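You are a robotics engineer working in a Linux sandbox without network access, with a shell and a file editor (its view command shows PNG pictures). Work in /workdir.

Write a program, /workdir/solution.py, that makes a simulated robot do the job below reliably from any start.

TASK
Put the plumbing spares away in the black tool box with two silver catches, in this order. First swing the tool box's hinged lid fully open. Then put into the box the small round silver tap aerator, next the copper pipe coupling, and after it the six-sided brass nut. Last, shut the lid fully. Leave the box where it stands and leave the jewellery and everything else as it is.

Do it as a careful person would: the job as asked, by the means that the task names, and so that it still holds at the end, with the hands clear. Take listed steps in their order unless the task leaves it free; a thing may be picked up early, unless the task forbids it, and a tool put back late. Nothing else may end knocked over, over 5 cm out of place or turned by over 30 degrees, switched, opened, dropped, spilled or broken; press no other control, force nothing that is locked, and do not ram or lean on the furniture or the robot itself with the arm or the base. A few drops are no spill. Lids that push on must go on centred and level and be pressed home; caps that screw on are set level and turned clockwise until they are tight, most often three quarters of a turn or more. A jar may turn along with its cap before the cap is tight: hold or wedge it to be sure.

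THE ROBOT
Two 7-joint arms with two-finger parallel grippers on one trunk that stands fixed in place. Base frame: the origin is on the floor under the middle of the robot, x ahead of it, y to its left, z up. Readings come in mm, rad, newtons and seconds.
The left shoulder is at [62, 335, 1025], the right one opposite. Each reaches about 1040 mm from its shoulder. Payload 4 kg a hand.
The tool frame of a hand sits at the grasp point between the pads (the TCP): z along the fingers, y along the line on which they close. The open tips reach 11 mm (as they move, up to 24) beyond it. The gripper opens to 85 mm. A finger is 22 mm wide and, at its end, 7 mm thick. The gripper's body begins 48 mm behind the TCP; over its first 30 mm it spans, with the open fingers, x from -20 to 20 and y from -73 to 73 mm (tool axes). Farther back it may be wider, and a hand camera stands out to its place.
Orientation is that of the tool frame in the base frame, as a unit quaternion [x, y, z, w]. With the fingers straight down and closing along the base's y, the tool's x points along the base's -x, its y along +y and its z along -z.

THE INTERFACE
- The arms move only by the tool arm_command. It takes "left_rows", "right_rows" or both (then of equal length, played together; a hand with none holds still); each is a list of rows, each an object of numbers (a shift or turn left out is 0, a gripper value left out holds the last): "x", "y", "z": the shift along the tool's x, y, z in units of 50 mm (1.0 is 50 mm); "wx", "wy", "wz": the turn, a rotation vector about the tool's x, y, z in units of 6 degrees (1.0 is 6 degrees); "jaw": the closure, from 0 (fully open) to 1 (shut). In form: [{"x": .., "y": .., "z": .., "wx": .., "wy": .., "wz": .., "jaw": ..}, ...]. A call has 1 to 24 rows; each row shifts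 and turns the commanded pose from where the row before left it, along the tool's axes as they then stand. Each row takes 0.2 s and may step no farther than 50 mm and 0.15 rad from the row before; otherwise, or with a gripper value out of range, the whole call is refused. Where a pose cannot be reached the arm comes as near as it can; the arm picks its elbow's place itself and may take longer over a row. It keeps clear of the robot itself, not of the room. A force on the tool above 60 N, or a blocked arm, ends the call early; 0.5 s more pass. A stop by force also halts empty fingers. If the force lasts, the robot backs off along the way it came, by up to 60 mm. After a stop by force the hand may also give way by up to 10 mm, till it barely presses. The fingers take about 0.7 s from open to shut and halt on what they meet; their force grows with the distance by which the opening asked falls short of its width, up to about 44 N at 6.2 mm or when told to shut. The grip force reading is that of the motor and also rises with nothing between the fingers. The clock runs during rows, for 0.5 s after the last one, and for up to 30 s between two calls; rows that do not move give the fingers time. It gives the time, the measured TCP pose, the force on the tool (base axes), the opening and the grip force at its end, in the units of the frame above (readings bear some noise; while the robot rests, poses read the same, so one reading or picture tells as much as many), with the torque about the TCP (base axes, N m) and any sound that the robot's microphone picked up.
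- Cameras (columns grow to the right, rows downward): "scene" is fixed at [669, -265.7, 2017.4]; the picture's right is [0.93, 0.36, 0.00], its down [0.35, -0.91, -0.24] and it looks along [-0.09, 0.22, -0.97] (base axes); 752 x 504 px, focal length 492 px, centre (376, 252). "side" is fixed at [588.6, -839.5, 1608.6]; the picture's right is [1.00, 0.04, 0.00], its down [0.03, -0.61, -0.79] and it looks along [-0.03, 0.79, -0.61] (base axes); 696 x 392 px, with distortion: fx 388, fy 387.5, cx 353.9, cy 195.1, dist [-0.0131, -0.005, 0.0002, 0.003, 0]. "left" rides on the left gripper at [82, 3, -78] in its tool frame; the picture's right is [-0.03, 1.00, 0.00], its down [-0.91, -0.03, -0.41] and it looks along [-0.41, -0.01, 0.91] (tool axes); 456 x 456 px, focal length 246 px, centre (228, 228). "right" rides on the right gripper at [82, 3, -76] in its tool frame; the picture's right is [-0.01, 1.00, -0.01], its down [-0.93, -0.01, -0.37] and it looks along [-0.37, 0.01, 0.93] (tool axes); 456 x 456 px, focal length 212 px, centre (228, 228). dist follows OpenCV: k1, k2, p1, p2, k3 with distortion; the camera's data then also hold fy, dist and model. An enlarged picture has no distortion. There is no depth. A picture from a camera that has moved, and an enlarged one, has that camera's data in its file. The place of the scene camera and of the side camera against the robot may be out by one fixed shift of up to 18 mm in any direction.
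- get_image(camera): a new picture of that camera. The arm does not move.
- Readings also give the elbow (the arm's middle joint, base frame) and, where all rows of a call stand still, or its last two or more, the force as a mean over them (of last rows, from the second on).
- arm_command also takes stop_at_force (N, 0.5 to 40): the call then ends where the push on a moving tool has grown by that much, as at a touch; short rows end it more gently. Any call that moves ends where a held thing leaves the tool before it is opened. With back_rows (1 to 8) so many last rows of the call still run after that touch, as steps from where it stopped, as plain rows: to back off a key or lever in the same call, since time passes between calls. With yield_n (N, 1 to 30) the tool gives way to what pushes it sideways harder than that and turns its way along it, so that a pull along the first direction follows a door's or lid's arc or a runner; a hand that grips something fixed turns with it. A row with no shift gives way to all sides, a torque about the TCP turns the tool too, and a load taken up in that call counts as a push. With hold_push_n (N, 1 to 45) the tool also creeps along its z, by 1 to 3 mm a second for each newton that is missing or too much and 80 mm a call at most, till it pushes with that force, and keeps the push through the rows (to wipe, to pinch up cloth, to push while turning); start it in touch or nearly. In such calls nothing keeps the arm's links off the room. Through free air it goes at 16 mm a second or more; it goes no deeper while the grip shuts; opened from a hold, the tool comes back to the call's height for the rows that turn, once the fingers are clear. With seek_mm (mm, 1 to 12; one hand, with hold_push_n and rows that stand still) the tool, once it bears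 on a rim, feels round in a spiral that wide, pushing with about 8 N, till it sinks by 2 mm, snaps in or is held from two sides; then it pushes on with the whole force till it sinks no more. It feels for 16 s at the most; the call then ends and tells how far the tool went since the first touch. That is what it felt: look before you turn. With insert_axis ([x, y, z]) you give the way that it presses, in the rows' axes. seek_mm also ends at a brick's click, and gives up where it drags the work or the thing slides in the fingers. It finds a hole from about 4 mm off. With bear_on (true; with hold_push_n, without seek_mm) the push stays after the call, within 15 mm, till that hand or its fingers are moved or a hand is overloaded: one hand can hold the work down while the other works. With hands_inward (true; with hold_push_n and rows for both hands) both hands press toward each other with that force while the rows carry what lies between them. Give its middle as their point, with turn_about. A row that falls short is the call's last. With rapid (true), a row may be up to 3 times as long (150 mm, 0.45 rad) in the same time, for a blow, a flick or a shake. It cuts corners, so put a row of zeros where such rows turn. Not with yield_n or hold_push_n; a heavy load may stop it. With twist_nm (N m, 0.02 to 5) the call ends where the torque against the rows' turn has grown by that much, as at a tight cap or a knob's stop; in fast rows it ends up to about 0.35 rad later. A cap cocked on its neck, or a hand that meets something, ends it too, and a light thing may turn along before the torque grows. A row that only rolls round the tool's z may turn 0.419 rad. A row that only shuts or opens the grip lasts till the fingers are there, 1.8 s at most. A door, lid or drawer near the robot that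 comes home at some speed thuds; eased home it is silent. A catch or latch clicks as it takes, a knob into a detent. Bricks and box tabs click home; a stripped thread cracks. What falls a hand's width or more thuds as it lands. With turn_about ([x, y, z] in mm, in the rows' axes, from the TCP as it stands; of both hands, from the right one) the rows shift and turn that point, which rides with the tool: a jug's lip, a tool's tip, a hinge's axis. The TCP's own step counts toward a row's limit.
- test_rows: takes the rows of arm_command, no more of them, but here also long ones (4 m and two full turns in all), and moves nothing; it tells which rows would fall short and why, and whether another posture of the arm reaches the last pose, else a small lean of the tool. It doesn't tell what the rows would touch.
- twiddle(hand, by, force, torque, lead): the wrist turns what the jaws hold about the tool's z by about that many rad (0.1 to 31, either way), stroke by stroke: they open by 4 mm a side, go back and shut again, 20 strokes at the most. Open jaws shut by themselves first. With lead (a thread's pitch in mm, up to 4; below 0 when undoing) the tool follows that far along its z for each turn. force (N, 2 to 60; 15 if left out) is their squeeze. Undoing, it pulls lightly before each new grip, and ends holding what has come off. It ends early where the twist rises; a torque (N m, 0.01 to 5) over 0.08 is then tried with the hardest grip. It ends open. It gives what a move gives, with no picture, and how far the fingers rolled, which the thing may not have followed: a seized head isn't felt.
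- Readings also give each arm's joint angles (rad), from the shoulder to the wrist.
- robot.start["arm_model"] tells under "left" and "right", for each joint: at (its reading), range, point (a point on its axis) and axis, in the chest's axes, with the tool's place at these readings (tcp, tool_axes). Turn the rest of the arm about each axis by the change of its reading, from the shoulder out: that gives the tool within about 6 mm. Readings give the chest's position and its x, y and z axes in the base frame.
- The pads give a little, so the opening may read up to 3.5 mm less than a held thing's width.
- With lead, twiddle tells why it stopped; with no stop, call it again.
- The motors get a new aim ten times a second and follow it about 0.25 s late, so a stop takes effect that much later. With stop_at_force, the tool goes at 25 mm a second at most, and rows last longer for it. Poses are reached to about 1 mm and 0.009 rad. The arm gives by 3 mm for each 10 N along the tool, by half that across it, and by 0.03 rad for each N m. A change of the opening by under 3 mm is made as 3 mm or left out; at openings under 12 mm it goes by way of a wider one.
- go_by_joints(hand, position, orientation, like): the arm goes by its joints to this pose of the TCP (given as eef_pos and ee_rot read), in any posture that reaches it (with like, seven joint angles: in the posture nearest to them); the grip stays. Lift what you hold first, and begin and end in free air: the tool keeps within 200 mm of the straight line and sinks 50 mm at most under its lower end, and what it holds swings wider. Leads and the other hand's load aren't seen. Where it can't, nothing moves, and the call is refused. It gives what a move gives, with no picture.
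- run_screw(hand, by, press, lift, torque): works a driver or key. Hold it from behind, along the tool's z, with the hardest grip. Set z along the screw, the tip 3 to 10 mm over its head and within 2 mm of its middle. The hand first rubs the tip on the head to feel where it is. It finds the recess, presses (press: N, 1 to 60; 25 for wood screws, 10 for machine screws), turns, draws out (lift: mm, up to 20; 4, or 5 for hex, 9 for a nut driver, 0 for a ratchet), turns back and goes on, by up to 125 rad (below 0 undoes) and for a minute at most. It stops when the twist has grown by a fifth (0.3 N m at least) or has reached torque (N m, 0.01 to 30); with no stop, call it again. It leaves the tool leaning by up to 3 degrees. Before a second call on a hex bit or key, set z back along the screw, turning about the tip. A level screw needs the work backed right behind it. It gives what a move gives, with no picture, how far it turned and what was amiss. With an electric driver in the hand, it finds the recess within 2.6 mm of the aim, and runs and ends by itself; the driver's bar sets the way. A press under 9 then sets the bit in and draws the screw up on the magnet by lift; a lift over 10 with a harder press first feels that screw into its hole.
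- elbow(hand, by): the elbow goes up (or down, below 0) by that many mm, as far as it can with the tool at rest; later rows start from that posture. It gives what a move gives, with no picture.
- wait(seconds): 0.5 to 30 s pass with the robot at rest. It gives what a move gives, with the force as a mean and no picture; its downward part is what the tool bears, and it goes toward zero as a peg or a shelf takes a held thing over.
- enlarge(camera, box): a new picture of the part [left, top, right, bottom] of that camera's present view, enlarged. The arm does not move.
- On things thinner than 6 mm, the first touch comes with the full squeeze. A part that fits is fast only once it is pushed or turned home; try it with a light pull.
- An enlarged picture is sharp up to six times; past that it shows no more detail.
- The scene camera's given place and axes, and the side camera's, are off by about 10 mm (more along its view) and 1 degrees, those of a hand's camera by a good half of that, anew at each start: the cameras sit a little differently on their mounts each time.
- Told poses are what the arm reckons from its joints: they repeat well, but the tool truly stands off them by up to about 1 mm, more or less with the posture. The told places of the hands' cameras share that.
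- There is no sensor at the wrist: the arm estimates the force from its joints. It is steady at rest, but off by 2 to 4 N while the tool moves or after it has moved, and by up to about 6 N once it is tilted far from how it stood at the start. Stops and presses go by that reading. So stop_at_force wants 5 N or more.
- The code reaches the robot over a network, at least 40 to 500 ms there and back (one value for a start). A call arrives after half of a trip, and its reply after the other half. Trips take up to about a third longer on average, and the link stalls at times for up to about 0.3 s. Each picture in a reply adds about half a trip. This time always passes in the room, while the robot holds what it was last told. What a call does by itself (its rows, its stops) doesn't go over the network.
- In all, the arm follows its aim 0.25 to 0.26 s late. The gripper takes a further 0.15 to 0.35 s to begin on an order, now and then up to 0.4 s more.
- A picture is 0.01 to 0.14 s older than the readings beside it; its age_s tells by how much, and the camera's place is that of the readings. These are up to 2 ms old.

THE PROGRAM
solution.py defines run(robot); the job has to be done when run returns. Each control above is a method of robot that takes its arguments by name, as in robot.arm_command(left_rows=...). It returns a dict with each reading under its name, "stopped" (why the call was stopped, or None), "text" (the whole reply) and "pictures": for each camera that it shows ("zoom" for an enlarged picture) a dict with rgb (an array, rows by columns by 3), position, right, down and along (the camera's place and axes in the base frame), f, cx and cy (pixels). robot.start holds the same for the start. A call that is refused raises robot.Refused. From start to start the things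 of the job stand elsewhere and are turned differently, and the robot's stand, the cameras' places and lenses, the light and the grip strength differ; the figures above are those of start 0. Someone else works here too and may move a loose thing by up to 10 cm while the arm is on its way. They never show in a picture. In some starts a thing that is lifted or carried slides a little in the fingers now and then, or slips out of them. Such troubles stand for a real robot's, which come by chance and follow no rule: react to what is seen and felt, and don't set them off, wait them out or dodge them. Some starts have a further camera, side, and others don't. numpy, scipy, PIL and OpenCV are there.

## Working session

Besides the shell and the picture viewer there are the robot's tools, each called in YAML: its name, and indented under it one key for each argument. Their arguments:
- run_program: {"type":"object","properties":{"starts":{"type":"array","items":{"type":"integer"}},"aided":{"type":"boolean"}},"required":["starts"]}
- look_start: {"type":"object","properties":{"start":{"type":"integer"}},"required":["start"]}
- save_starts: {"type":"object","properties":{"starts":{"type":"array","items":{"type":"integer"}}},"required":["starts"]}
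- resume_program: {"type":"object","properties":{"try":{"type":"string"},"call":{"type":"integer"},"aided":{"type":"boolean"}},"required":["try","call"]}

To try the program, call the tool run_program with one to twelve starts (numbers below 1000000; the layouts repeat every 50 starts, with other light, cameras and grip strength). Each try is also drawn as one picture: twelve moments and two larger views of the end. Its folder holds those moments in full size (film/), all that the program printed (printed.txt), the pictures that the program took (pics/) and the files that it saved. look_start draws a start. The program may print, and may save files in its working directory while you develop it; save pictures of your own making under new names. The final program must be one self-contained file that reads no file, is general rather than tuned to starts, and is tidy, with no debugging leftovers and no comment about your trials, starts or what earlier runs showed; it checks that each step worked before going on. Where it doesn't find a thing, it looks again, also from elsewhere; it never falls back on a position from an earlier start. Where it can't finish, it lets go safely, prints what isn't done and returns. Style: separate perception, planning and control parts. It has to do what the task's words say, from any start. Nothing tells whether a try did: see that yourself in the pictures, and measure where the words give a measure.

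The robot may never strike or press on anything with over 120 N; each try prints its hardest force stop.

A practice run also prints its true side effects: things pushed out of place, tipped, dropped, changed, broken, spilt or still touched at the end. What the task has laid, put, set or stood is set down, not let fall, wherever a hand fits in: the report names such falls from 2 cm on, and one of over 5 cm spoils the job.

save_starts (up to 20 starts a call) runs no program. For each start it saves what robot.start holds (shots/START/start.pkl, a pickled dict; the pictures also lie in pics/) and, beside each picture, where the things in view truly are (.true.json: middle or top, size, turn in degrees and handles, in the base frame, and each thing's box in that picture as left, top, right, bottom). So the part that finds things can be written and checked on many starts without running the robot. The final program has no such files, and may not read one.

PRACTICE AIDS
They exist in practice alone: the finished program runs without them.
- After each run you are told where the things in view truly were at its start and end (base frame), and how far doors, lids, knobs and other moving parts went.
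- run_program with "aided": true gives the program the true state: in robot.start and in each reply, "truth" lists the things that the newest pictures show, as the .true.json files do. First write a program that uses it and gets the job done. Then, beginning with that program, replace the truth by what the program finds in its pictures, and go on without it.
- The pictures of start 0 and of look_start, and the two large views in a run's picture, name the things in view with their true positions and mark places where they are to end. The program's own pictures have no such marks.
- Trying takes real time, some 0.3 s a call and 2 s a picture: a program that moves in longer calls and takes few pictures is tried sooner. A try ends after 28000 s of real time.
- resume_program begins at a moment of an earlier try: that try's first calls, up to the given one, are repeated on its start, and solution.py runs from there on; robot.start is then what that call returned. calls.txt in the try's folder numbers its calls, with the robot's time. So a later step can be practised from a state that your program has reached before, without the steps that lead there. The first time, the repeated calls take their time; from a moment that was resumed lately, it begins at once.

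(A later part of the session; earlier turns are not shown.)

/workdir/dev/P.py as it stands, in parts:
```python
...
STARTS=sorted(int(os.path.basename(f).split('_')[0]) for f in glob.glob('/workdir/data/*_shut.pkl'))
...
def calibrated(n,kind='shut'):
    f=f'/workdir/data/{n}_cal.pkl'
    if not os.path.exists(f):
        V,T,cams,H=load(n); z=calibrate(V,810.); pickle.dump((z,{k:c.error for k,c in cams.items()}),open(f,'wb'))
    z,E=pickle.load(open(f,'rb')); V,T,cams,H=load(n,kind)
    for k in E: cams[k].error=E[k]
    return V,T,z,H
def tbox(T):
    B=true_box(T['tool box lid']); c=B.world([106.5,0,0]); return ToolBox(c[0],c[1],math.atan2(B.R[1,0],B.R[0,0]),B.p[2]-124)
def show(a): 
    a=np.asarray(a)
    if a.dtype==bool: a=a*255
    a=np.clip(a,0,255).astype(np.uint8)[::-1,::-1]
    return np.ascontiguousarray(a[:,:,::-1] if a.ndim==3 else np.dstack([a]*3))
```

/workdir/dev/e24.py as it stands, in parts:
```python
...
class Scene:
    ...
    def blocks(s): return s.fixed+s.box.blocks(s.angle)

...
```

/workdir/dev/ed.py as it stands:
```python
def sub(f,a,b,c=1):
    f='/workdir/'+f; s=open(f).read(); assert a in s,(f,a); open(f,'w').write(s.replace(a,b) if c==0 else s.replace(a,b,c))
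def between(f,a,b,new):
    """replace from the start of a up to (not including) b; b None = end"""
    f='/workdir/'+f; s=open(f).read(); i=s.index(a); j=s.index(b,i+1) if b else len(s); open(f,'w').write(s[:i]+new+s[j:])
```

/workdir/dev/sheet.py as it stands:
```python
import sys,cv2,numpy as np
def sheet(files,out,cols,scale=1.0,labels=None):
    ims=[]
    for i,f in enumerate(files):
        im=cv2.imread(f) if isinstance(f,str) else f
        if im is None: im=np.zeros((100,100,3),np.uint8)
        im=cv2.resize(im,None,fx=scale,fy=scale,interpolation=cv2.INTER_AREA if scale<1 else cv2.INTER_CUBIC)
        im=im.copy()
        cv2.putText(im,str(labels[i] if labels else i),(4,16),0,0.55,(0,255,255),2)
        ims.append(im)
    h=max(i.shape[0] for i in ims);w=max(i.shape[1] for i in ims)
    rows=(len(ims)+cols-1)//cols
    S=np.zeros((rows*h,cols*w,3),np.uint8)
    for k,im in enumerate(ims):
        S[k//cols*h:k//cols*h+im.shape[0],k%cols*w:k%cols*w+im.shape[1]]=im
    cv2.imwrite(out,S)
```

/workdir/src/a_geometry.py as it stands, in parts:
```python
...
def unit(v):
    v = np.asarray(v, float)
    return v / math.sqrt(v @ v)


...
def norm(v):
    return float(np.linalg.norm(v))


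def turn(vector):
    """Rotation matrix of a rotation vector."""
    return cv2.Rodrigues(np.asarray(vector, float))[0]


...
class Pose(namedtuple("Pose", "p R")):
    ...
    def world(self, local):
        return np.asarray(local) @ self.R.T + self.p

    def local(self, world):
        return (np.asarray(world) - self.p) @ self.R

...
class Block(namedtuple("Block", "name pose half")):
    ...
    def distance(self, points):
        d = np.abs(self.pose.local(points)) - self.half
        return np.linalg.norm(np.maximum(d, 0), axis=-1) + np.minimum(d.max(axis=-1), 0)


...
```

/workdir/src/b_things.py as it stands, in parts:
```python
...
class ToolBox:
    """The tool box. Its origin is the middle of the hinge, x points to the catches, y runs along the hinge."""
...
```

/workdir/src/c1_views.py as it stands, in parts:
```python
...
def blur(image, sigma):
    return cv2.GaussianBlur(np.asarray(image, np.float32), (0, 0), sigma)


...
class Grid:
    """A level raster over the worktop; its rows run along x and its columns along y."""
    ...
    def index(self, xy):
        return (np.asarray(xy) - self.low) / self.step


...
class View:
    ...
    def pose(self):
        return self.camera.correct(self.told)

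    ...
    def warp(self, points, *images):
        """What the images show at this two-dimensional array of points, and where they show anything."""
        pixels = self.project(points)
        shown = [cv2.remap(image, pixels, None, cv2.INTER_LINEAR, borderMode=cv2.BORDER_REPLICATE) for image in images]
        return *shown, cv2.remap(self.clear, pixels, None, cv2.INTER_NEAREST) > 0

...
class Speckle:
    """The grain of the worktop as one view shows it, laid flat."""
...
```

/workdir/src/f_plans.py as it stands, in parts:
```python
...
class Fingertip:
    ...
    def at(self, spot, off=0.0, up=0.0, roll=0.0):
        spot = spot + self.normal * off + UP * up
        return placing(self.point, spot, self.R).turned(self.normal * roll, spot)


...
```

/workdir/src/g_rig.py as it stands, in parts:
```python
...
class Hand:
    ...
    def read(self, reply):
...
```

View /workdir/view/s.png

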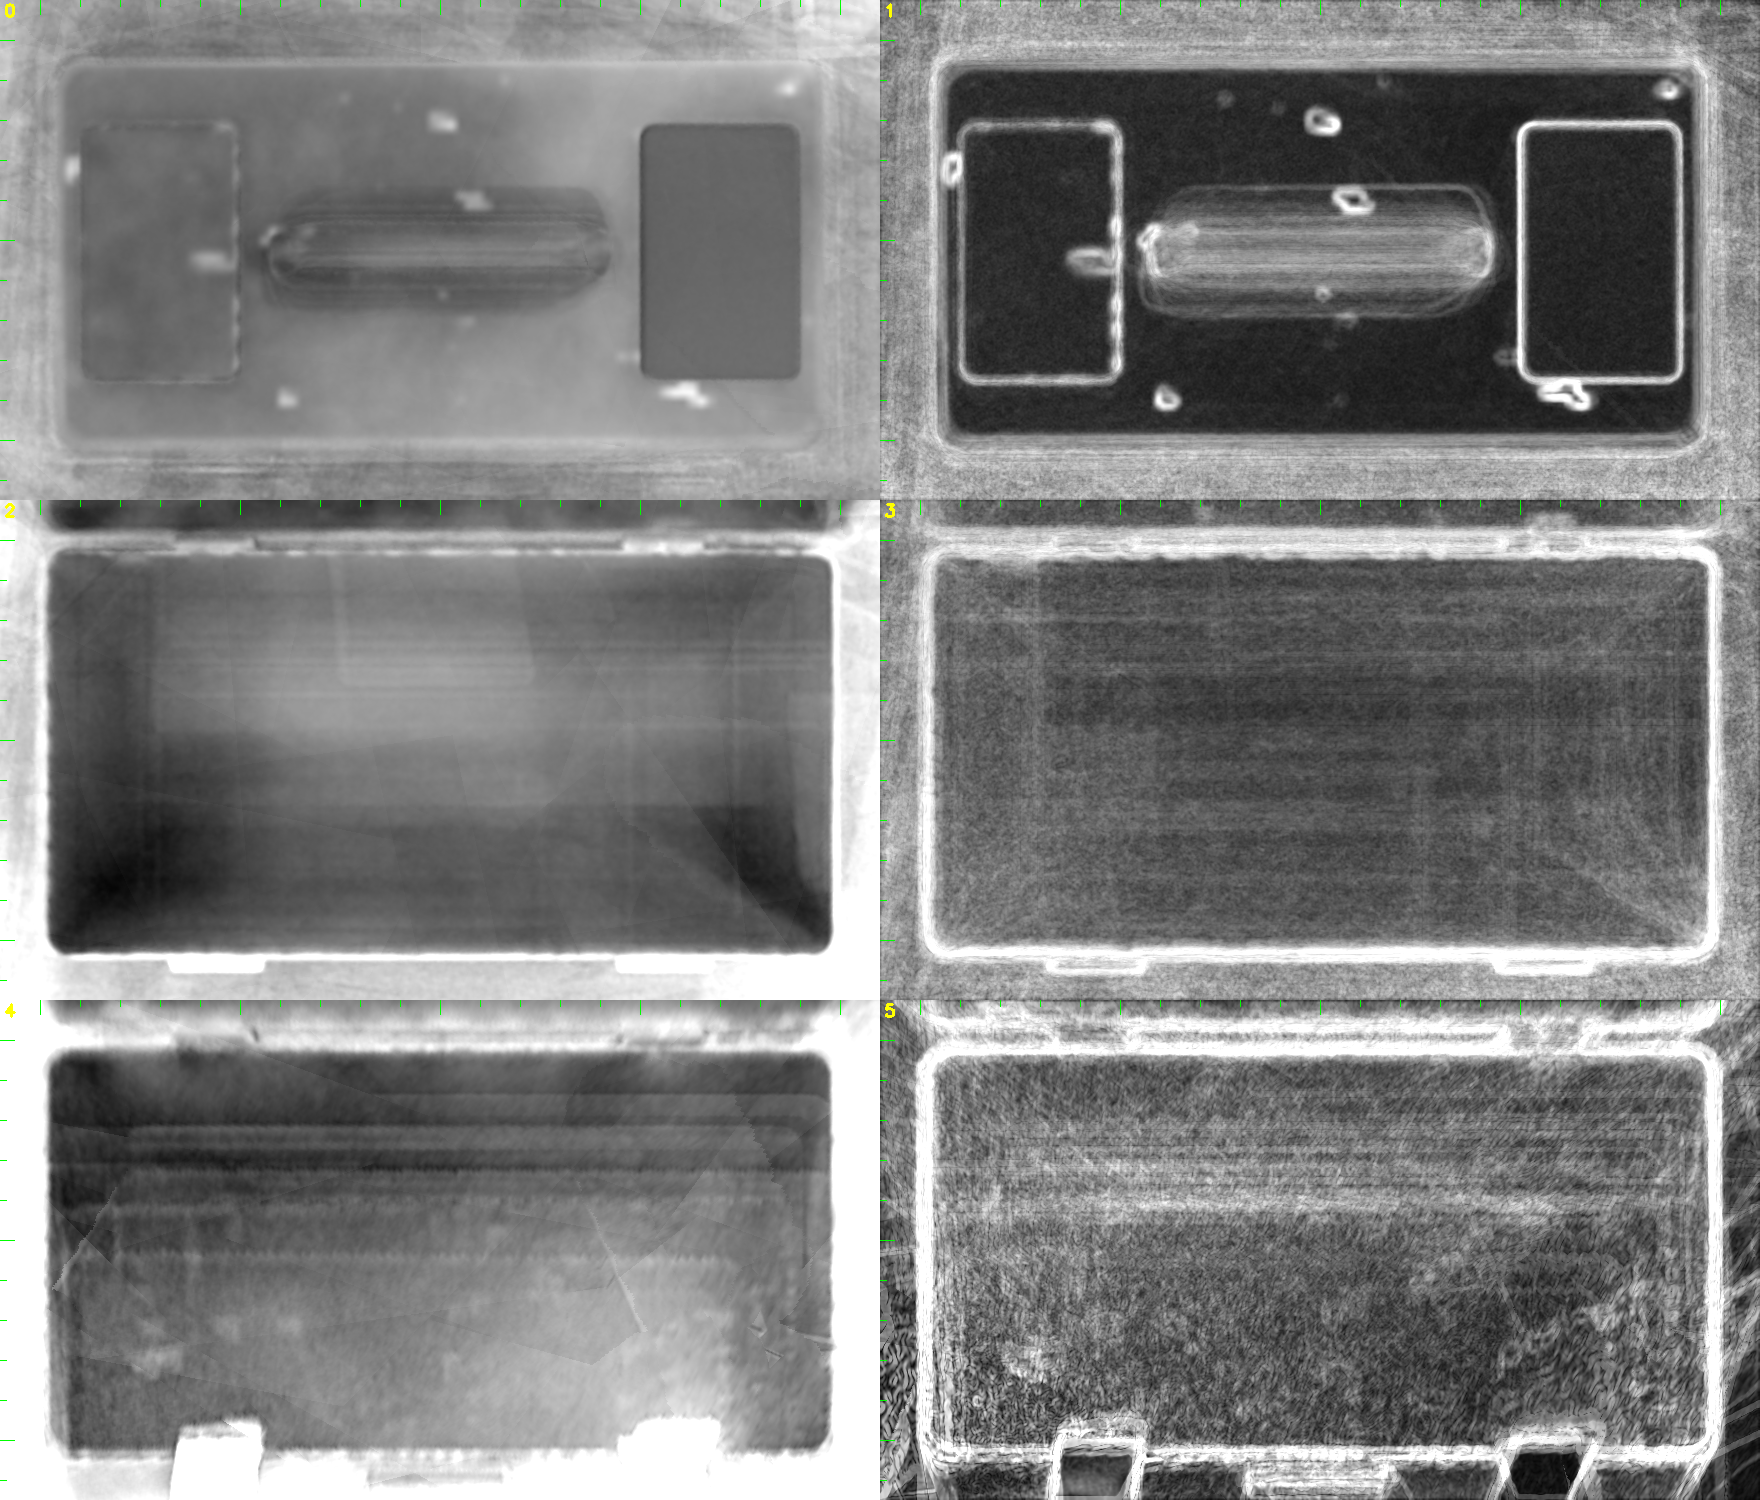

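```bash
cd /workdir; cat > src/c2_box.py <<'EOF'
# ----------------------------------------------------------------------------
# Perception: the tool box
# ----------------------------------------------------------------------------


def contrast(tone, step):
    """The edges and spots of a picture with this many mm to a cell, weak and strong ones made alike."""
    detail = blur(tone, 1.5 / step) - blur(tone, 6 / step)
    return detail / np.sqrt(blur(detail * detail, 10 / step) + 0.012 ** 2)


def mean_contrast(views, points, step):
    total, count = np.zeros(points.shape[:2], np.float32), np.zeros(points.shape[:2], np.float32)
    for view in views:
        tone, seen = view.warp(points, view.tone)
        total += contrast(tone, step) * seen
        count += seen
    return total / (count + 0.3), count > 0


class Pattern:
    """The look of a face of the box, drawn from rectangles (x0, x1, y0, y1, tone) about the face's middle."""

    GRID = Grid((-225, -225), (226, 226), 1.5)

    def __init__(self, height, *rectangles):
        self.height = height
        x, y = np.moveaxis(self.GRID.xy, 2, 0)
        tone = sum(shade * ((x > x0) & (x < x1) & (y > y0) & (y < y1)) for x0, x1, y0, y1, shade in rectangles)
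        self.image = contrast(tone, self.GRID.step)
        marked = np.abs(self.image) > 0.15
        self.points, self.weights = self.GRID.xy[marked], self.image[marked] / (self.image[marked] ** 2).sum()

    def search(self, views, worktop, grid, yaws):
        """The (x, y, yaw) at which the pattern fits best."""
        found, _ = mean_contrast(views, grid.at(worktop + ToolBox.HINGE_HEIGHT + self.height), grid.step)
        offsets = Grid((-225, -225), (226, 226), grid.step).xy
        best = []
        for yaw in yaws:
            cells = self.GRID.index(offsets @ turn([0, 0, yaw])[:2, :2]).astype(np.float32)
            kernel = cv2.remap(self.image, cells[..., 1], cells[..., 0], cv2.INTER_LINEAR)
            fit = cv2.filter2D(found, -1, kernel, borderType=cv2.BORDER_CONSTANT)
            best.append((fit.max(), *grid.xy.reshape(-1, 2)[fit.argmax()], yaw))
        return np.array(max(best)[1:])

    def refine(self, views, worktop, guess):
        """The exact (x, y, yaw) near the guess, and how well the pattern fits there (about 0 to 1)."""
        grid = Grid(guess[:2] - 250, guess[:2] + 250, self.GRID.step)
        found, seen = mean_contrast(views, grid.at(worktop + ToolBox.HINGE_HEIGHT + self.height), grid.step)

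        def under(image, x):
            cells = grid.index(self.points @ turn([0, 0, x[2]])[:2, :2].T + x[:2])
            return ndimage.map_coordinates(image, cells.T, order=1)

        simplex = guess + np.vstack([np.zeros(3), np.diag([2, 2, 0.015])])
        best = optimize.minimize(lambda x: -under(found, x) @ self.weights, guess, method="Nelder-Mead",
                                 options={"initial_simplex": simplex, "maxfev": 90})
        share = under(seen.astype(np.float32), best.x).mean()
        return best.x, -best.fun / max(share, 0.3)


LID_TOP = Pattern(ToolBox.LID_TOP, (-64, 63, 100, 180, -0.25), (-64, 63, -180, -100, -0.04), (-12, 12, -84, 84, -0.03))
RIM = Pattern(-2.0, (-104, 104, -199.5, 199.5, 0.3), (-101, 101, -196, 196, -0.8))


def find_box(views, worktop, pattern, near=None):
    """The box as this pattern shows it, anywhere or near where it was, and how well it fits."""
    if near is None:
        grid, yaws = Grid(*WORK_AREA, 3.0), np.radians(np.arange(0, 360, 2))
    else:
        grid, yaws = Grid(near.centre - 360, near.centre + 360, 3.0), near.yaw + np.radians(np.arange(-30, 31, 2))
    place, fit = pattern.refine(views, worktop, pattern.search(views, worktop, grid, yaws))
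    return ToolBox(*place, worktop), fit


def lid_angle(views, box):
    """How far the raised lid stands open."""
    def fit(angle):
        lid, total = box.lid(angle), 0.0
        for pattern, outward in ((LID_TOP, 1), (RIM, -1)):
            facing = [view for view in views if outward * unit(lid.local(view.pose.p) - [box.MIDDLE, 0, 0])[2] > 0.2]
            points = lid.world(pattern.GRID.at(max(pattern.height, 0)) + [box.MIDDLE, 0, 0])
            total += (mean_contrast(facing, points, pattern.GRID.step)[0] * pattern.image).sum()
        return total

    return max(np.radians(np.arange(75, 111, 1.5)), key=fit)


EOF
cd dev; cat > t.py <<'EOF'
from P import *
def err(b,t): return np.r_[t.pose.local(b.pose.world([106.5,0,0]))[:2]-[106.5,0],(math.degrees(b.yaw-t.yaw)+180)%360-180].round(1)
for n in STARTS:
    V,T,z,H=calibrated(n); t=time.time(); b,f=find_box(V,z,LID_TOP); t=time.time()-t
    fl=LID_TOP.refine(V,z,np.r_[b.centre,b.yaw+np.pi])[1]
    b1,f1=find_box(V[:1],z,LID_TOP,b); fr=find_box(V[:1],z,RIM,b)[1]
    print(n,err(b,tbox(T)),'%.2f flip %.2f %.1fs'%(f,fl,t),'scene',err(b1,tbox(T)),'%.2f rim %.2f'%(f1,fr),end=' | ')
    V,T,z,H=calibrated(n,'open'); o,f=find_box(V,z,RIM,b); o1,f1=find_box(V[:1],z,RIM,b); ft=find_box(V[:1],z,LID_TOP,b)[1]
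    print(err(o,tbox(T)),'%.2f'%f,'scene',err(o1,tbox(T)),'%.2f top %.2f'%(f1,ft),np.degrees([lid_angle(V,o),lid_angle(V[:1],o1)]))
EOF
python t.py
```

```text
50 [ -0.5 279.7 179.3] 0.37 flip 0.22 0.8s scene [ -0.6 280.5 179.4] 0.39 rim 0.17 | [  -2.4   -1.4 -179.8] 0.44 scene [ -1.3 -49.3 179.9] 0.31 top 0.51 [ 99. 102.]
51 [  -2.1  278.5 -179.5] 0.46 flip 0.25 0.8s scene [ -1.  278.4 179.7] 0.32 rim 0.38 | [ -3.9   0.5 179.8] 0.57 scene [ -4.    0.7 179.8] 0.51 top 0.23 [ 81.  109.5]
57 [-2.  -1.5 -0.8] 0.27 flip 0.16 0.8s scene [-5.9 -1.6 -2.3] 0.31 rim 0.18 | [ 1.5  0.  -0. ] 0.44 scene [ 1.5 -0.  -0. ] 0.45 top 0.29 [105. 105.]
65 [  0.8 278.4 180. ] 0.40 flip 0.21 0.8s scene [  -0.3  279.3 -179.8] 0.38 rim 0.28 | [  -2.1    1.1 -179.9] 0.45 scene [  -2.     1.4 -179.9] 0.52 top 0.22 [93. 78.]
66 [ -2.3 280.  179.7] 0.40 flip 0.22 0.8s scene [ -1.2 280.3 179.7] 0.39 rim 0.24 | [  0.5   0.4 180. ] 0.44 scene [ -63.   299.9 -176.1] 0.20 top 0.25 [96.  94.5]
79 [  -5.1  279.4 -179.1] 0.48 flip 0.25 0.8s scene [  -5.1  279.5 -178.9] 0.42 rim 0.18 | [ -49.    -0.7 -179.9] 0.38 scene [ 91.8  -1.  179.2] 0.33 top 0.22 [109.5 109.5]
```

```bash
cd /workdir/dev; cat > t.py <<'EOF'
from P import *
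g=Grid((-130,-225),(131,226),1.5)
ims=[];ims2=[]
for n in STARTS:
    V,T,z,H=calibrated(n); b=tbox(T); ims.append(mean_contrast(V,b.pose.world(g.at(54)+[106.5,0,0]),1.5)[0])
    V,T,z,H=calibrated(n,'open'); b=tbox(T); ims2.append(mean_contrast(V,b.pose.world(g.at(-2)+[106.5,0,0]),1.5)[0])
ims+=[np.mean(ims,0),LID_TOP.image[63:238]]+ims2+[np.mean(ims2,0),RIM.image[63:238]]
sheet([show(128+i*70) for i in ims],'../view/s.png',4,1.4)
EOF
python t.py
```

```text
(no output)
```

View /workdir/view/s.png

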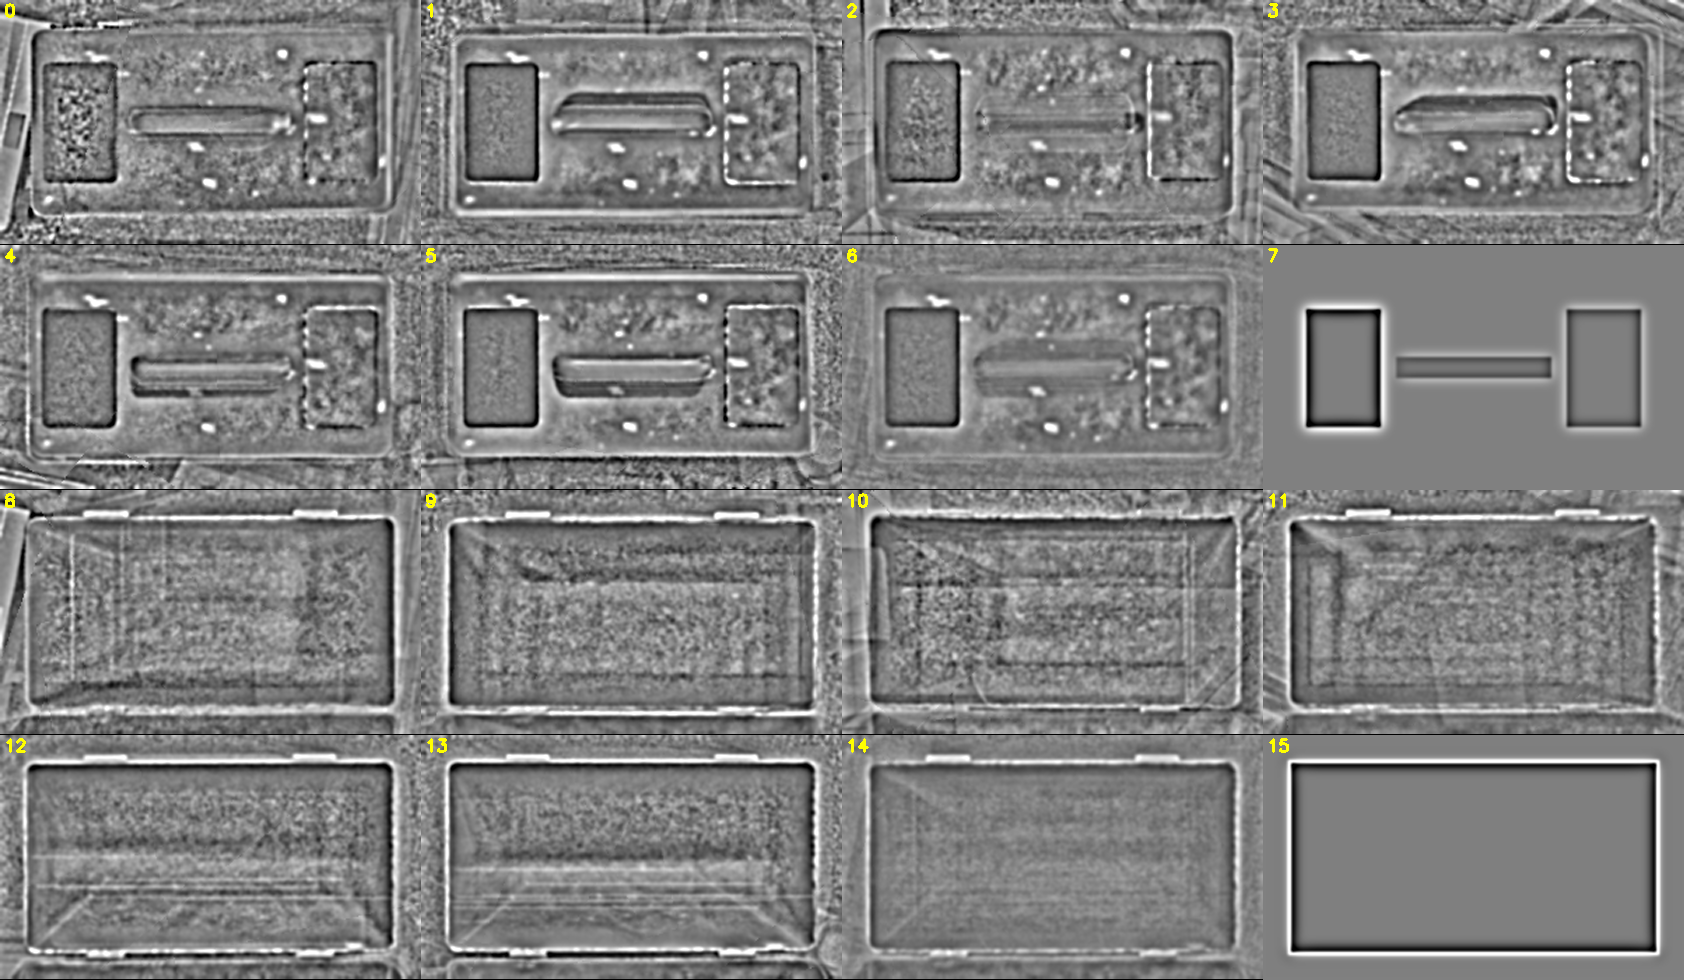

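```bash
cd /workdir/dev; cat > t.py <<'EOF'
from P import *
g=Grid((-130,-225),(131,226),1.0)
ims=[];ims2=[]
for n in STARTS:
    V,T,z,H=calibrated(n); b=tbox(T); ims.append(mean_contrast(V,b.pose.world(g.at(54)+[106.5,0,0]),1.)[0])
    V,T,z,H=calibrated(n,'open'); b=tbox(T); ims2.append(mean_contrast(V,b.pose.world(g.at(-2)+[106.5,0,0]),1.)[0])
m=np.mean(ims,0); m2=np.mean(ims2,0)
for im,th in ((m,0.7),(m2,0.8)):
  L,k=ndimage.label(im>th)
  for s in ndimage.find_objects(L):
    if (s[0].stop-s[0].start)*(s[1].stop-s[1].start)>14: print((s[0].start-130,s[0].stop-131,s[1].start-225,s[1].stop-226),end=' ')
  print()
def prof(p,o): print([(i+o,round(float(p[i]),2)) for i in range(1,len(p)-1) if abs(p[i])>0.15 and (p[i]-p[i-1])*(p[i+1]-p[i])<0])
prof(m[80:180].mean(0),-225); prof(m[:,55:115].mean(1),-130); prof(m[:,365:400].mean(1),-130)
prof(m2[60:200].mean(0),-225); prof(m2[:,150:300].mean(1),-130); prof(m2[:,95:130].mean(1),-130)
# true height of the marks
for h in (50,52,53,54,55,56,58):
    a=[0,0]
    for n in STARTS:
        V,T,z,H=calibrated(n); b=tbox(T); c=mean_contrast(V,b.pose.world(g.at(h+z-b.worktop)+[106.5,0,0]),1.)[0]
        a[0]+=(c[55:205,315:412]**2).mean(); a[1]+=(c[55:75,210:240]**2).mean()+(c[193:213,135:165]**2).mean()
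    print(h,np.round(a,3),end='; ')
EOF
python t.py
```

```text
(-96, -94, -124, -118) (-96, -94, -106, -98) (-96, -95, -87, -78) (-86, -79, 169, 178) (-79, -75, -51, -46) (-71, 43, 92, 157) (-70, -61, -5, 8) (-66, -61, -112, -104) (-62, -50, -67, -58) (-62, -58, -35, -32) (-54, -50, -143, -136) (-48, -37, -187, -181) (-43, -33, -104, -100) (-40, -35, -127, -122) (-30, -23, 9, 23) (-19, -9, -105, -101) (-17, -13, -162, -154) (-14, -5, -90, -81) (0, 8, -124, -102) (22, 31, -104, -100) (30, 37, 182, 185) (31, 36, -137, -133) (32, 37, 9, 17) (34, 43, -105, -100) (42, 46, -44, -40) (46, 49, 4, 8) (47, 55, 88, 99) (48, 52, -61, -56) (51, 58, -105, -100) (59, 62, 14, 19) (61, 64, -128, -117) (65, 76, 110, 134) (65, 69, 145, 164) (68, 77, -81, -72) (70, 75, 8, 13) 
(-109, -107, -176, -157) (-107, -100, 90, 131) (-106, -100, -133, -94) (-104, -99, 185, 193) (-102, -99, -75, -69) (-102, -100, -5, 9) (-102, -100, 28, 37) (-102, -100, 57, 62) (-102, -100, 170, 174) (-95, -75, -201, -197) (-92, 100, 196, 201) (-72, 101, -202, -193) (100, 109, -185, 85) (100, 103, 144, 169) (100, 102, 178, 183) (101, 108, 88, 137) 
[(-194, 0.48), (-178, -0.71), (-131, -0.17), (-113, -0.15), (-111, -0.15), (-109, -0.16), (-103, 0.74), (-98, -0.49), (-86, 0.16), (97, 0.96), (102, -1.52), (177, -0.86), (183, 0.43), (193, 0.31)]
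[(-129, 0.21), (-114, -0.18), (-104, -0.19), (-95, 0.62), (-88, -0.23), (-69, -0.31), (-66, -0.18), (-63, -0.46), (-53, 0.26), (-4, -0.31), (3, 0.37), (14, -0.26), (46, -0.23), (58, -0.19), (68, -0.24), (88, -0.26), (95, 0.49), (114, -0.23)]
[(-120, -0.19), (-102, 0.21), (-95, 0.35), (-89, -0.18), (-82, 0.16), (-68, 0.7), (-62, -1.28), (61, -1.1), (67, 0.67)]
[(-198, 1.27), (-192, -0.82), (144, -0.16), (192, -0.77), (198, 1.29)]
[(-116, -0.36), (-109, 0.53), (-105, -0.2), (-101, 0.67), (-45, 0.19), (-32, 0.16), (-24, 0.17), (-13, 0.19), (23, 0.17), (40, -0.15), (95, -0.78), (102, 1.54)]
[(-115, -0.71), (-103, 1.38), (-96, -0.39), (-24, 0.15), (-12, 0.16), (-11, 0.16), (-10, 0.16), (2, -0.17), (13, -0.16), (64, -0.19), (96, -0.94), (105, 1.37), (113, -0.44)]
50 [1.62 5.93]; 52 [1.95 8.11]; 53 [2.1  9.15]; 54 [2.22 9.95]; 55 [ 2.28 10.33]; 56 [ 2.24 10.16]; 58 [1.97 8.53]; 
```

```bash
cd /workdir/dev; python - <<'EOF'
from ed import *
between('src/c2_box.py','LID_TOP = Pattern','def find_box','''SCUFFS = ((-82, 174, 4), (-66, 1, 6), (-26, 16, 7), (4, -116, 8), (-42, -184, 3), (70, 122, 11), (72, -76, 4))
LID_TOP = Pattern(ToolBox.LID_TOP + 1, (-65, 64, 99.5, 180, -0.25), (-64, 64, -180, -104, -0.03), (-62, 62, -104.5, -101.5, 0.1),
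                  (-97, 97, -195.5, 195.5, 0.06), (-93, 93, -191.5, 191.5, -0.06),
                  *[(x - 4, x + 4, y - half, y + half, 0.3) for x, y, half in SCUFFS])
RIM = Pattern(-2.0, (-103.5, 103.5, -199.5, 199.5, 0.4), (-100, 100, -196, 196, -0.8), (102, 108, 89, 137, 0.8), (102, 108, -137, -89, 0.8))


''')
sub('src/c2_box.py','''        tone = sum(shade * ((x > x0) & (x < x1) & (y > y0) & (y < y1)) for''','''
        def between(v, low, high):
            return np.clip(np.minimum(v - low, high - v) / self.GRID.step + 0.5, 0, 1)

        tone = sum(shade * between(x, x0, x1) * between(y, y0, y1) for''')
EOF
cat > tb.py <<'EOF'
from P import *
def err(b,t): return np.r_[t.pose.local(b.pose.world([106.5,0,0]))[:2]-[106.5,0],(math.degrees(b.yaw-t.yaw)+180)%360-180].round(1)
for n in STARTS:
    V,T,z,H=calibrated(n); t=time.time(); b,f=find_box(V,z,LID_TOP); t=time.time()-t
    fl=max(LID_TOP.refine(V,z,np.r_[b.centre+b.along[:2]*k,b.yaw+np.pi])[1] for k in (0,279))
    b1,f1=find_box(V[:1],z,LID_TOP,b); fr=find_box(V[:1],z,RIM,b)[1]
    print(n,err(b,tbox(T)),'%.2f flip %.2f'%(f,fl),'scene',err(b1,tbox(T)),'%.2f rim %.2f'%(f1,fr),end=' | ')
    if not os.path.exists(f'../data/{n}_open.pkl'): print(); continue
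    V,T,z,H=calibrated(n,'open'); o,f=find_box(V,z,RIM,b); o1,f1=find_box(V[:1],z,RIM,b); ft=find_box(V[:1],z,LID_TOP,b)[1]
    print(err(o,tbox(T)),'%.2f'%f,'scene',err(o1,tbox(T)),'%.2f top %.2f'%(f1,ft),np.degrees([lid_angle(V,o),lid_angle(V[:1],o1)]))
EOF
python tb.py
```

```text
50 [-1.   0.5  0.2] 0.30 flip 0.20 scene [-1.6  1.4 -0.1] 0.30 rim 0.22 | [-1.8 -1.4  0.2] 0.48 scene [-1.4 -2.   0.1] 0.50 top 0.18 [105. 105.]
51 [-2.1 -0.8 -0.1] 0.48 flip 0.26 scene [-1.5 -1.6 -0.1] 0.35 rim 0.31 | [-3.2  0.5 -0.2] 0.58 scene [-3.4  0.7 -0.2] 0.48 top 0.21 [105.  93.]
57 [ 0.6 -1.   0.2] 0.37 flip 0.23 scene [ 3.1 -1.   0.9] 0.26 rim 0.22 | [ 1.1  0.5 -0. ] 0.48 scene [ 1.1 -1.  -0. ] 0.52 top 0.24 [105. 105.]
65 [ 0.7 -0.2 -0.1] 0.44 flip 0.23 scene [4.9 0.6 1. ] 0.25 rim 0.35 | [-0.8  1.   0.2] 0.47 scene [-1.5  1.5  0.1] 0.52 top 0.24 [105. 105.]
66 [ 0.2  0.3 -0.2] 0.46 flip 0.20 scene [-3.9 -0.3 -0.7] 0.27 rim 0.35 | [0.9 0.4 0.2] 0.57 scene [0.8 0.2 0.1] 0.36 top 0.23 [105. 105.]
79 [ 0.7 -0.   0.2] 0.57 flip 0.28 scene [ 0.2 -0.4  0. ] 0.48 rim 0.34 | [ 1.7 -0.5  0. ] 0.58 scene [ 2.1 -0.5  0. ] 0.47 top 0.22 [105. 105.]
```

```bash
cd /workdir/dev; cat > t.py <<'EOF'
import P
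from P import *
def run(name,con,lam):
    P.contrast=con
    src=open('../src/c2_box.py').read(); g=dict(vars(P)); exec(src[src.index('SCUFFS ='):src.index('def find_box')],g); pat=g['LID_TOP']
    inside=((np.abs(pat.GRID.xy)<[88,186]).all(2)&~(np.abs(pat.GRID.xy)<[32,92]).all(2)&(np.abs(pat.image)<0.1)).astype(np.float32)
    out=[]
    for n in STARTS:
      V,T,z,H=D[n]; b=tbox(T)
      for views in (V,V[:1]):
        grid=Grid(*WORK_AREA,3.0); pts=grid.at(z+179); tot=np.zeros(grid.shape,np.float32); en=tot.copy(); cnt=tot.copy()
        for v in views:
            t,s=v.warp(pts,blur(v.tone,0.8)); c=con(t,3.); tot+=c*s; en+=np.abs(c)*s; cnt+=s
        m=tot/(cnt+.3); e=(en+.3*.4)/(cnt+.3); offs=Grid((-225,-225),(226,226),3.).xy
        good=bad=-9
        for yaw in b.yaw+np.radians(np.arange(0.5,360,4)):
            cells=pat.GRID.index(offs@turn([0,0,yaw])[:2,:2]).astype(np.float32); k=cv2.remap(pat.image,cells[...,1],cells[...,0],1); k2=cv2.remap(inside,cells[...,1],cells[...,0],1)
            fit=cv2.filter2D(m,-1,k/(k*k).sum(),borderType=0)+lam*cv2.filter2D(0.4-e,-1,k2/k2.sum(),borderType=0)
            near=(np.linalg.norm(grid.xy-b.centre,axis=2)<40)&(abs((yaw-b.yaw+np.pi)%(2*np.pi)-np.pi)<0.25)
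            if near.any(): good=max(good,fit[near].max())
            bad=max(bad,fit[~near].max())
        out.append('%.2f/%.2f'%(good,bad))
    print(name,lam,*out[::2],'|',*out[1::2])
D={n:calibrated(n) for n in STARTS}
run('norm',contrast,0)
for a in (0.03,0.06):
  for lam in (0,0.5): run('tanh%g'%a,lambda t,s:np.tanh((blur(t,1.5/s)-blur(t,6/s))/a),lam)
EOF
python t.py
```

```text
norm 0 0.31/0.15 0.45/0.27 0.35/0.20 0.43/0.23 0.43/0.20 0.56/0.30 | 0.28/0.18 0.35/0.21 0.25/0.23 0.27/0.27 0.28/0.26 0.49/0.28
tanh0.03 0 0.45/0.26 0.56/0.35 0.47/0.21 0.60/0.37 0.57/0.33 0.74/0.41 | 0.43/0.26 0.40/0.26 0.40/0.31 0.38/0.33 0.38/0.31 0.65/0.39
tanh0.03 0.5 0.47/0.25 0.60/0.31 0.50/0.20 0.66/0.30 0.60/0.23 0.79/0.35 | 0.44/0.25 0.41/0.21 0.42/0.29 0.42/0.36 0.38/0.29 0.65/0.32
tanh0.06 0 0.54/0.32 0.62/0.40 0.58/0.27 0.69/0.43 0.66/0.38 0.87/0.50 | 0.52/0.33 0.48/0.31 0.45/0.38 0.40/0.37 0.41/0.34 0.75/0.47
tanh0.06 0.5 0.63/0.34 0.72/0.39 0.67/0.27 0.80/0.40 0.75/0.35 0.96/0.46 | 0.58/0.34 0.55/0.30 0.53/0.39 0.48/0.41 0.47/0.38 0.81/0.44
```

```bash
cd /workdir/dev; python - <<'EOF'
from ed import *
between('src/c2_box.py','def contrast','def mean_contrast','''def contrast(tone, step):
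    """The edges and spots of a picture with this many mm to a cell, the strong ones damped."""
    return np.tanh((blur(tone, 1.5 / step) - blur(tone, 6 / step)) / 0.03)


''')
EOF
python tb.py; cat > t.py <<'EOF'
from P import *
n=int(sys.argv[1])
V,T,z,H=calibrated(n); b=tbox(T)
S=[Speckle(v,z) for v in V]
ims=[]
for a in S:
    best=np.max([blur(a.grain*o.grain,4.5) for o in S if o is not a],0)
    rgb,seen=a.view.warp(a.GRID.at(z),a.view.rgb)
    im=rgb*1.6*seen[...,None]; im[...,1]+=(best>0.4)*40; im[...,2]+=(best>0.6)*40
    ims.append(show(im))
sheet([ims[i] for i in (0,1,3,5,6,7,8,9,10)],'../view/s.png',3,0.9)
EOF
python t.py 51
```

```text
50 [-1.2  0.4  0.2] 0.42 flip 0.33 scene [-1.8  1.3 -0.1] 0.43 rim 0.20 | [-1.9 -1.5  0.2] 0.47 scene [-1.5 -2.4  0.2] 0.46 top 0.22 [105. 102.]
51 [-1.9 -0.8 -0.1] 0.61 flip 0.35 scene [-1.9 -1.6 -0.4] 0.43 rim 0.39 | [-3.3  0.4 -0.3] 0.61 scene [-3.1  1.  -0.1] 0.56 top 0.27 [105. 105.]
57 [ 1.1 -1.1  0.2] 0.50 flip 0.36 scene [ 3.5 -1.3  0.9] 0.40 rim 0.23 | [ 0.9  0.4 -0.2] 0.44 scene [ 1.   0.1 -0.3] 0.42 top 0.29 [105. 105.]
65 [ 0.9 -0.4 -0.1] 0.58 flip 0.36 scene [5.3 0.2 0.8] 0.35 rim 0.35 | [-1.2  0.9  0.2] 0.50 scene [-1.5  1.5  0.2] 0.58 top 0.28 [105. 105.]
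66 [ 0.2  0.3 -0.1] 0.57 flip 0.31 scene [-4.5  0.1 -0.4] 0.38 rim 0.36 | [1.7 0.3 0.1] 0.55 scene [ 1.6 -0.1 -0.2] 0.34 top 0.27 [105. 105.]
79 [0.6 0.  0.3] 0.73 flip 0.43 scene [ 0.3 -0.3  0.1] 0.62 rim 0.33 | [ 2.4 -0.6 -0. ] 0.50 scene [ 3.6 -0.7 -0. ] 0.40 top 0.31 [105. 105.]
```

View /workdir/view/s.png

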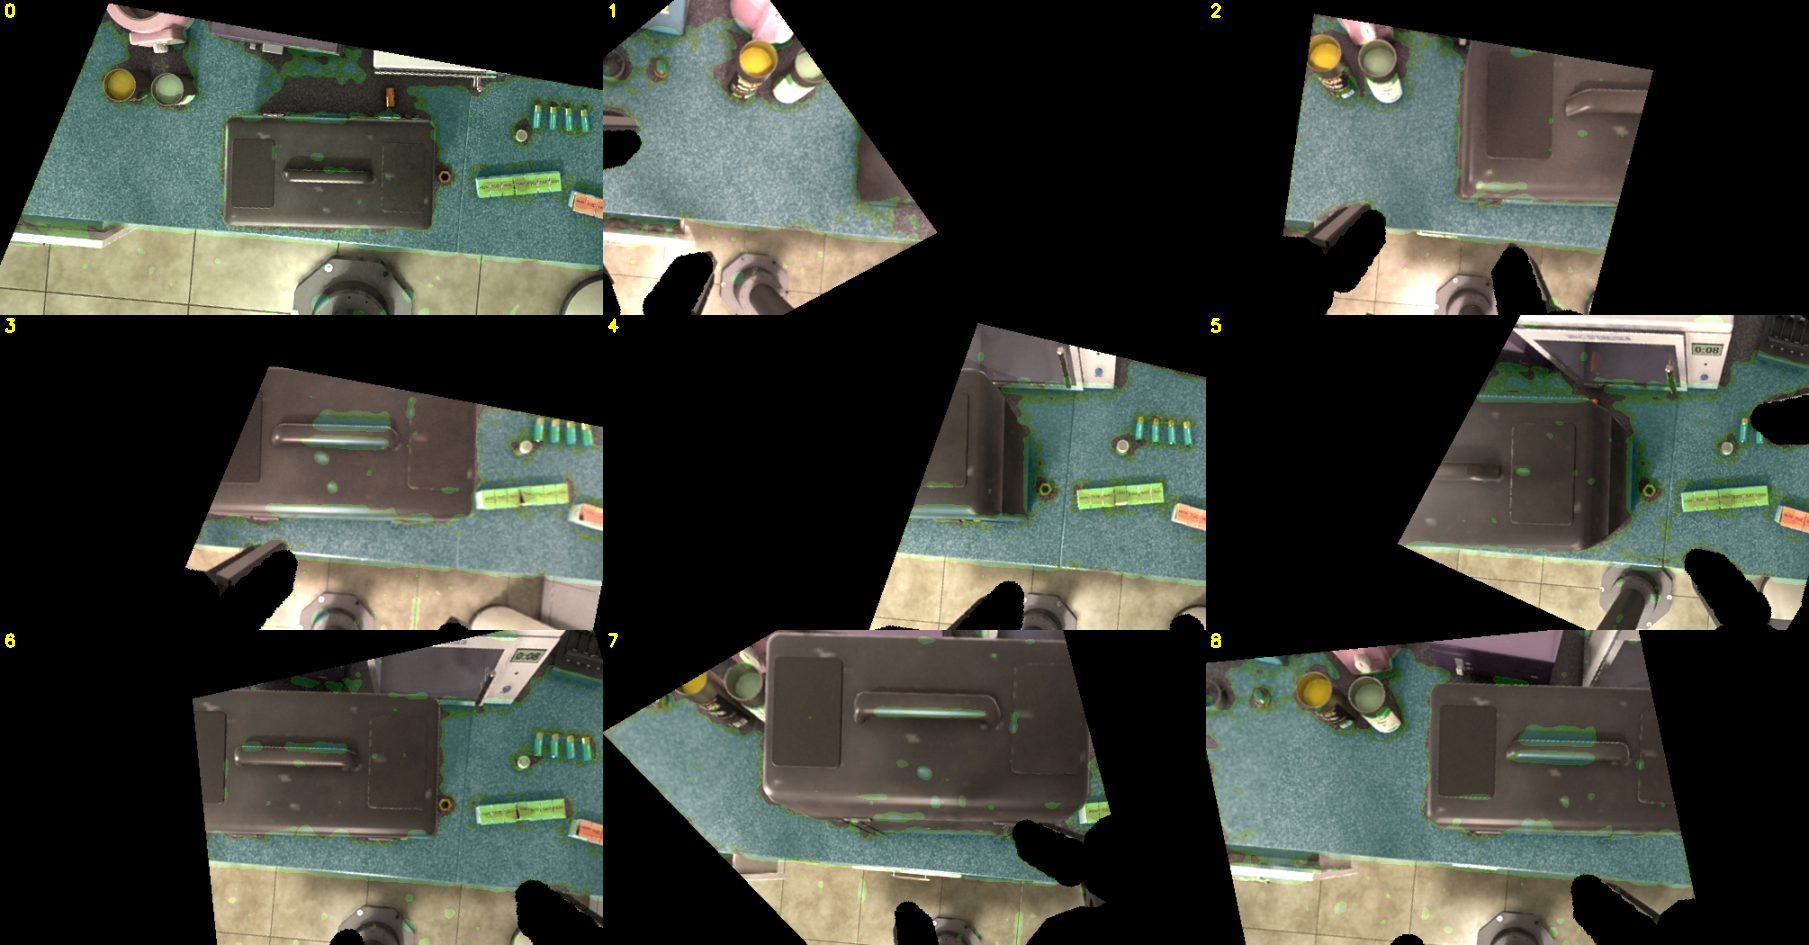

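```bash
cd /workdir/dev; cat > t.py <<'EOF'
from P import *
N=('scaled tap aerator','copper coupling','brass union nut')
rows=[]
for n in STARTS:
    V,T,z,H=calibrated(n); b=tbox(T); row=[]
    for k,hh in zip(N,(20,9,13)):
        c=np.array(T[k]['centre']); g=Grid(c[:2]-32,c[:2]+32,0.55); got=[]
        for v in V:
            rgb,s=v.warp(g.at(z+hh),v.rgb)
            line=c+(v.pose.p-c)*np.linspace(0,.5,80)[:,None]
            if s.mean()>0.8 and min(B.distance(line).min() for B in b.blocks(0))>5: got.append(show(rgb*1.4))
        row+=(got+[np.zeros((117,117,3),np.uint8)]*5)[:5]
    rows.append(np.hstack(row))
cv2.imwrite('../view/s.png',np.vstack(rows))
EOF
python t.py
```

```text
(no output)
```

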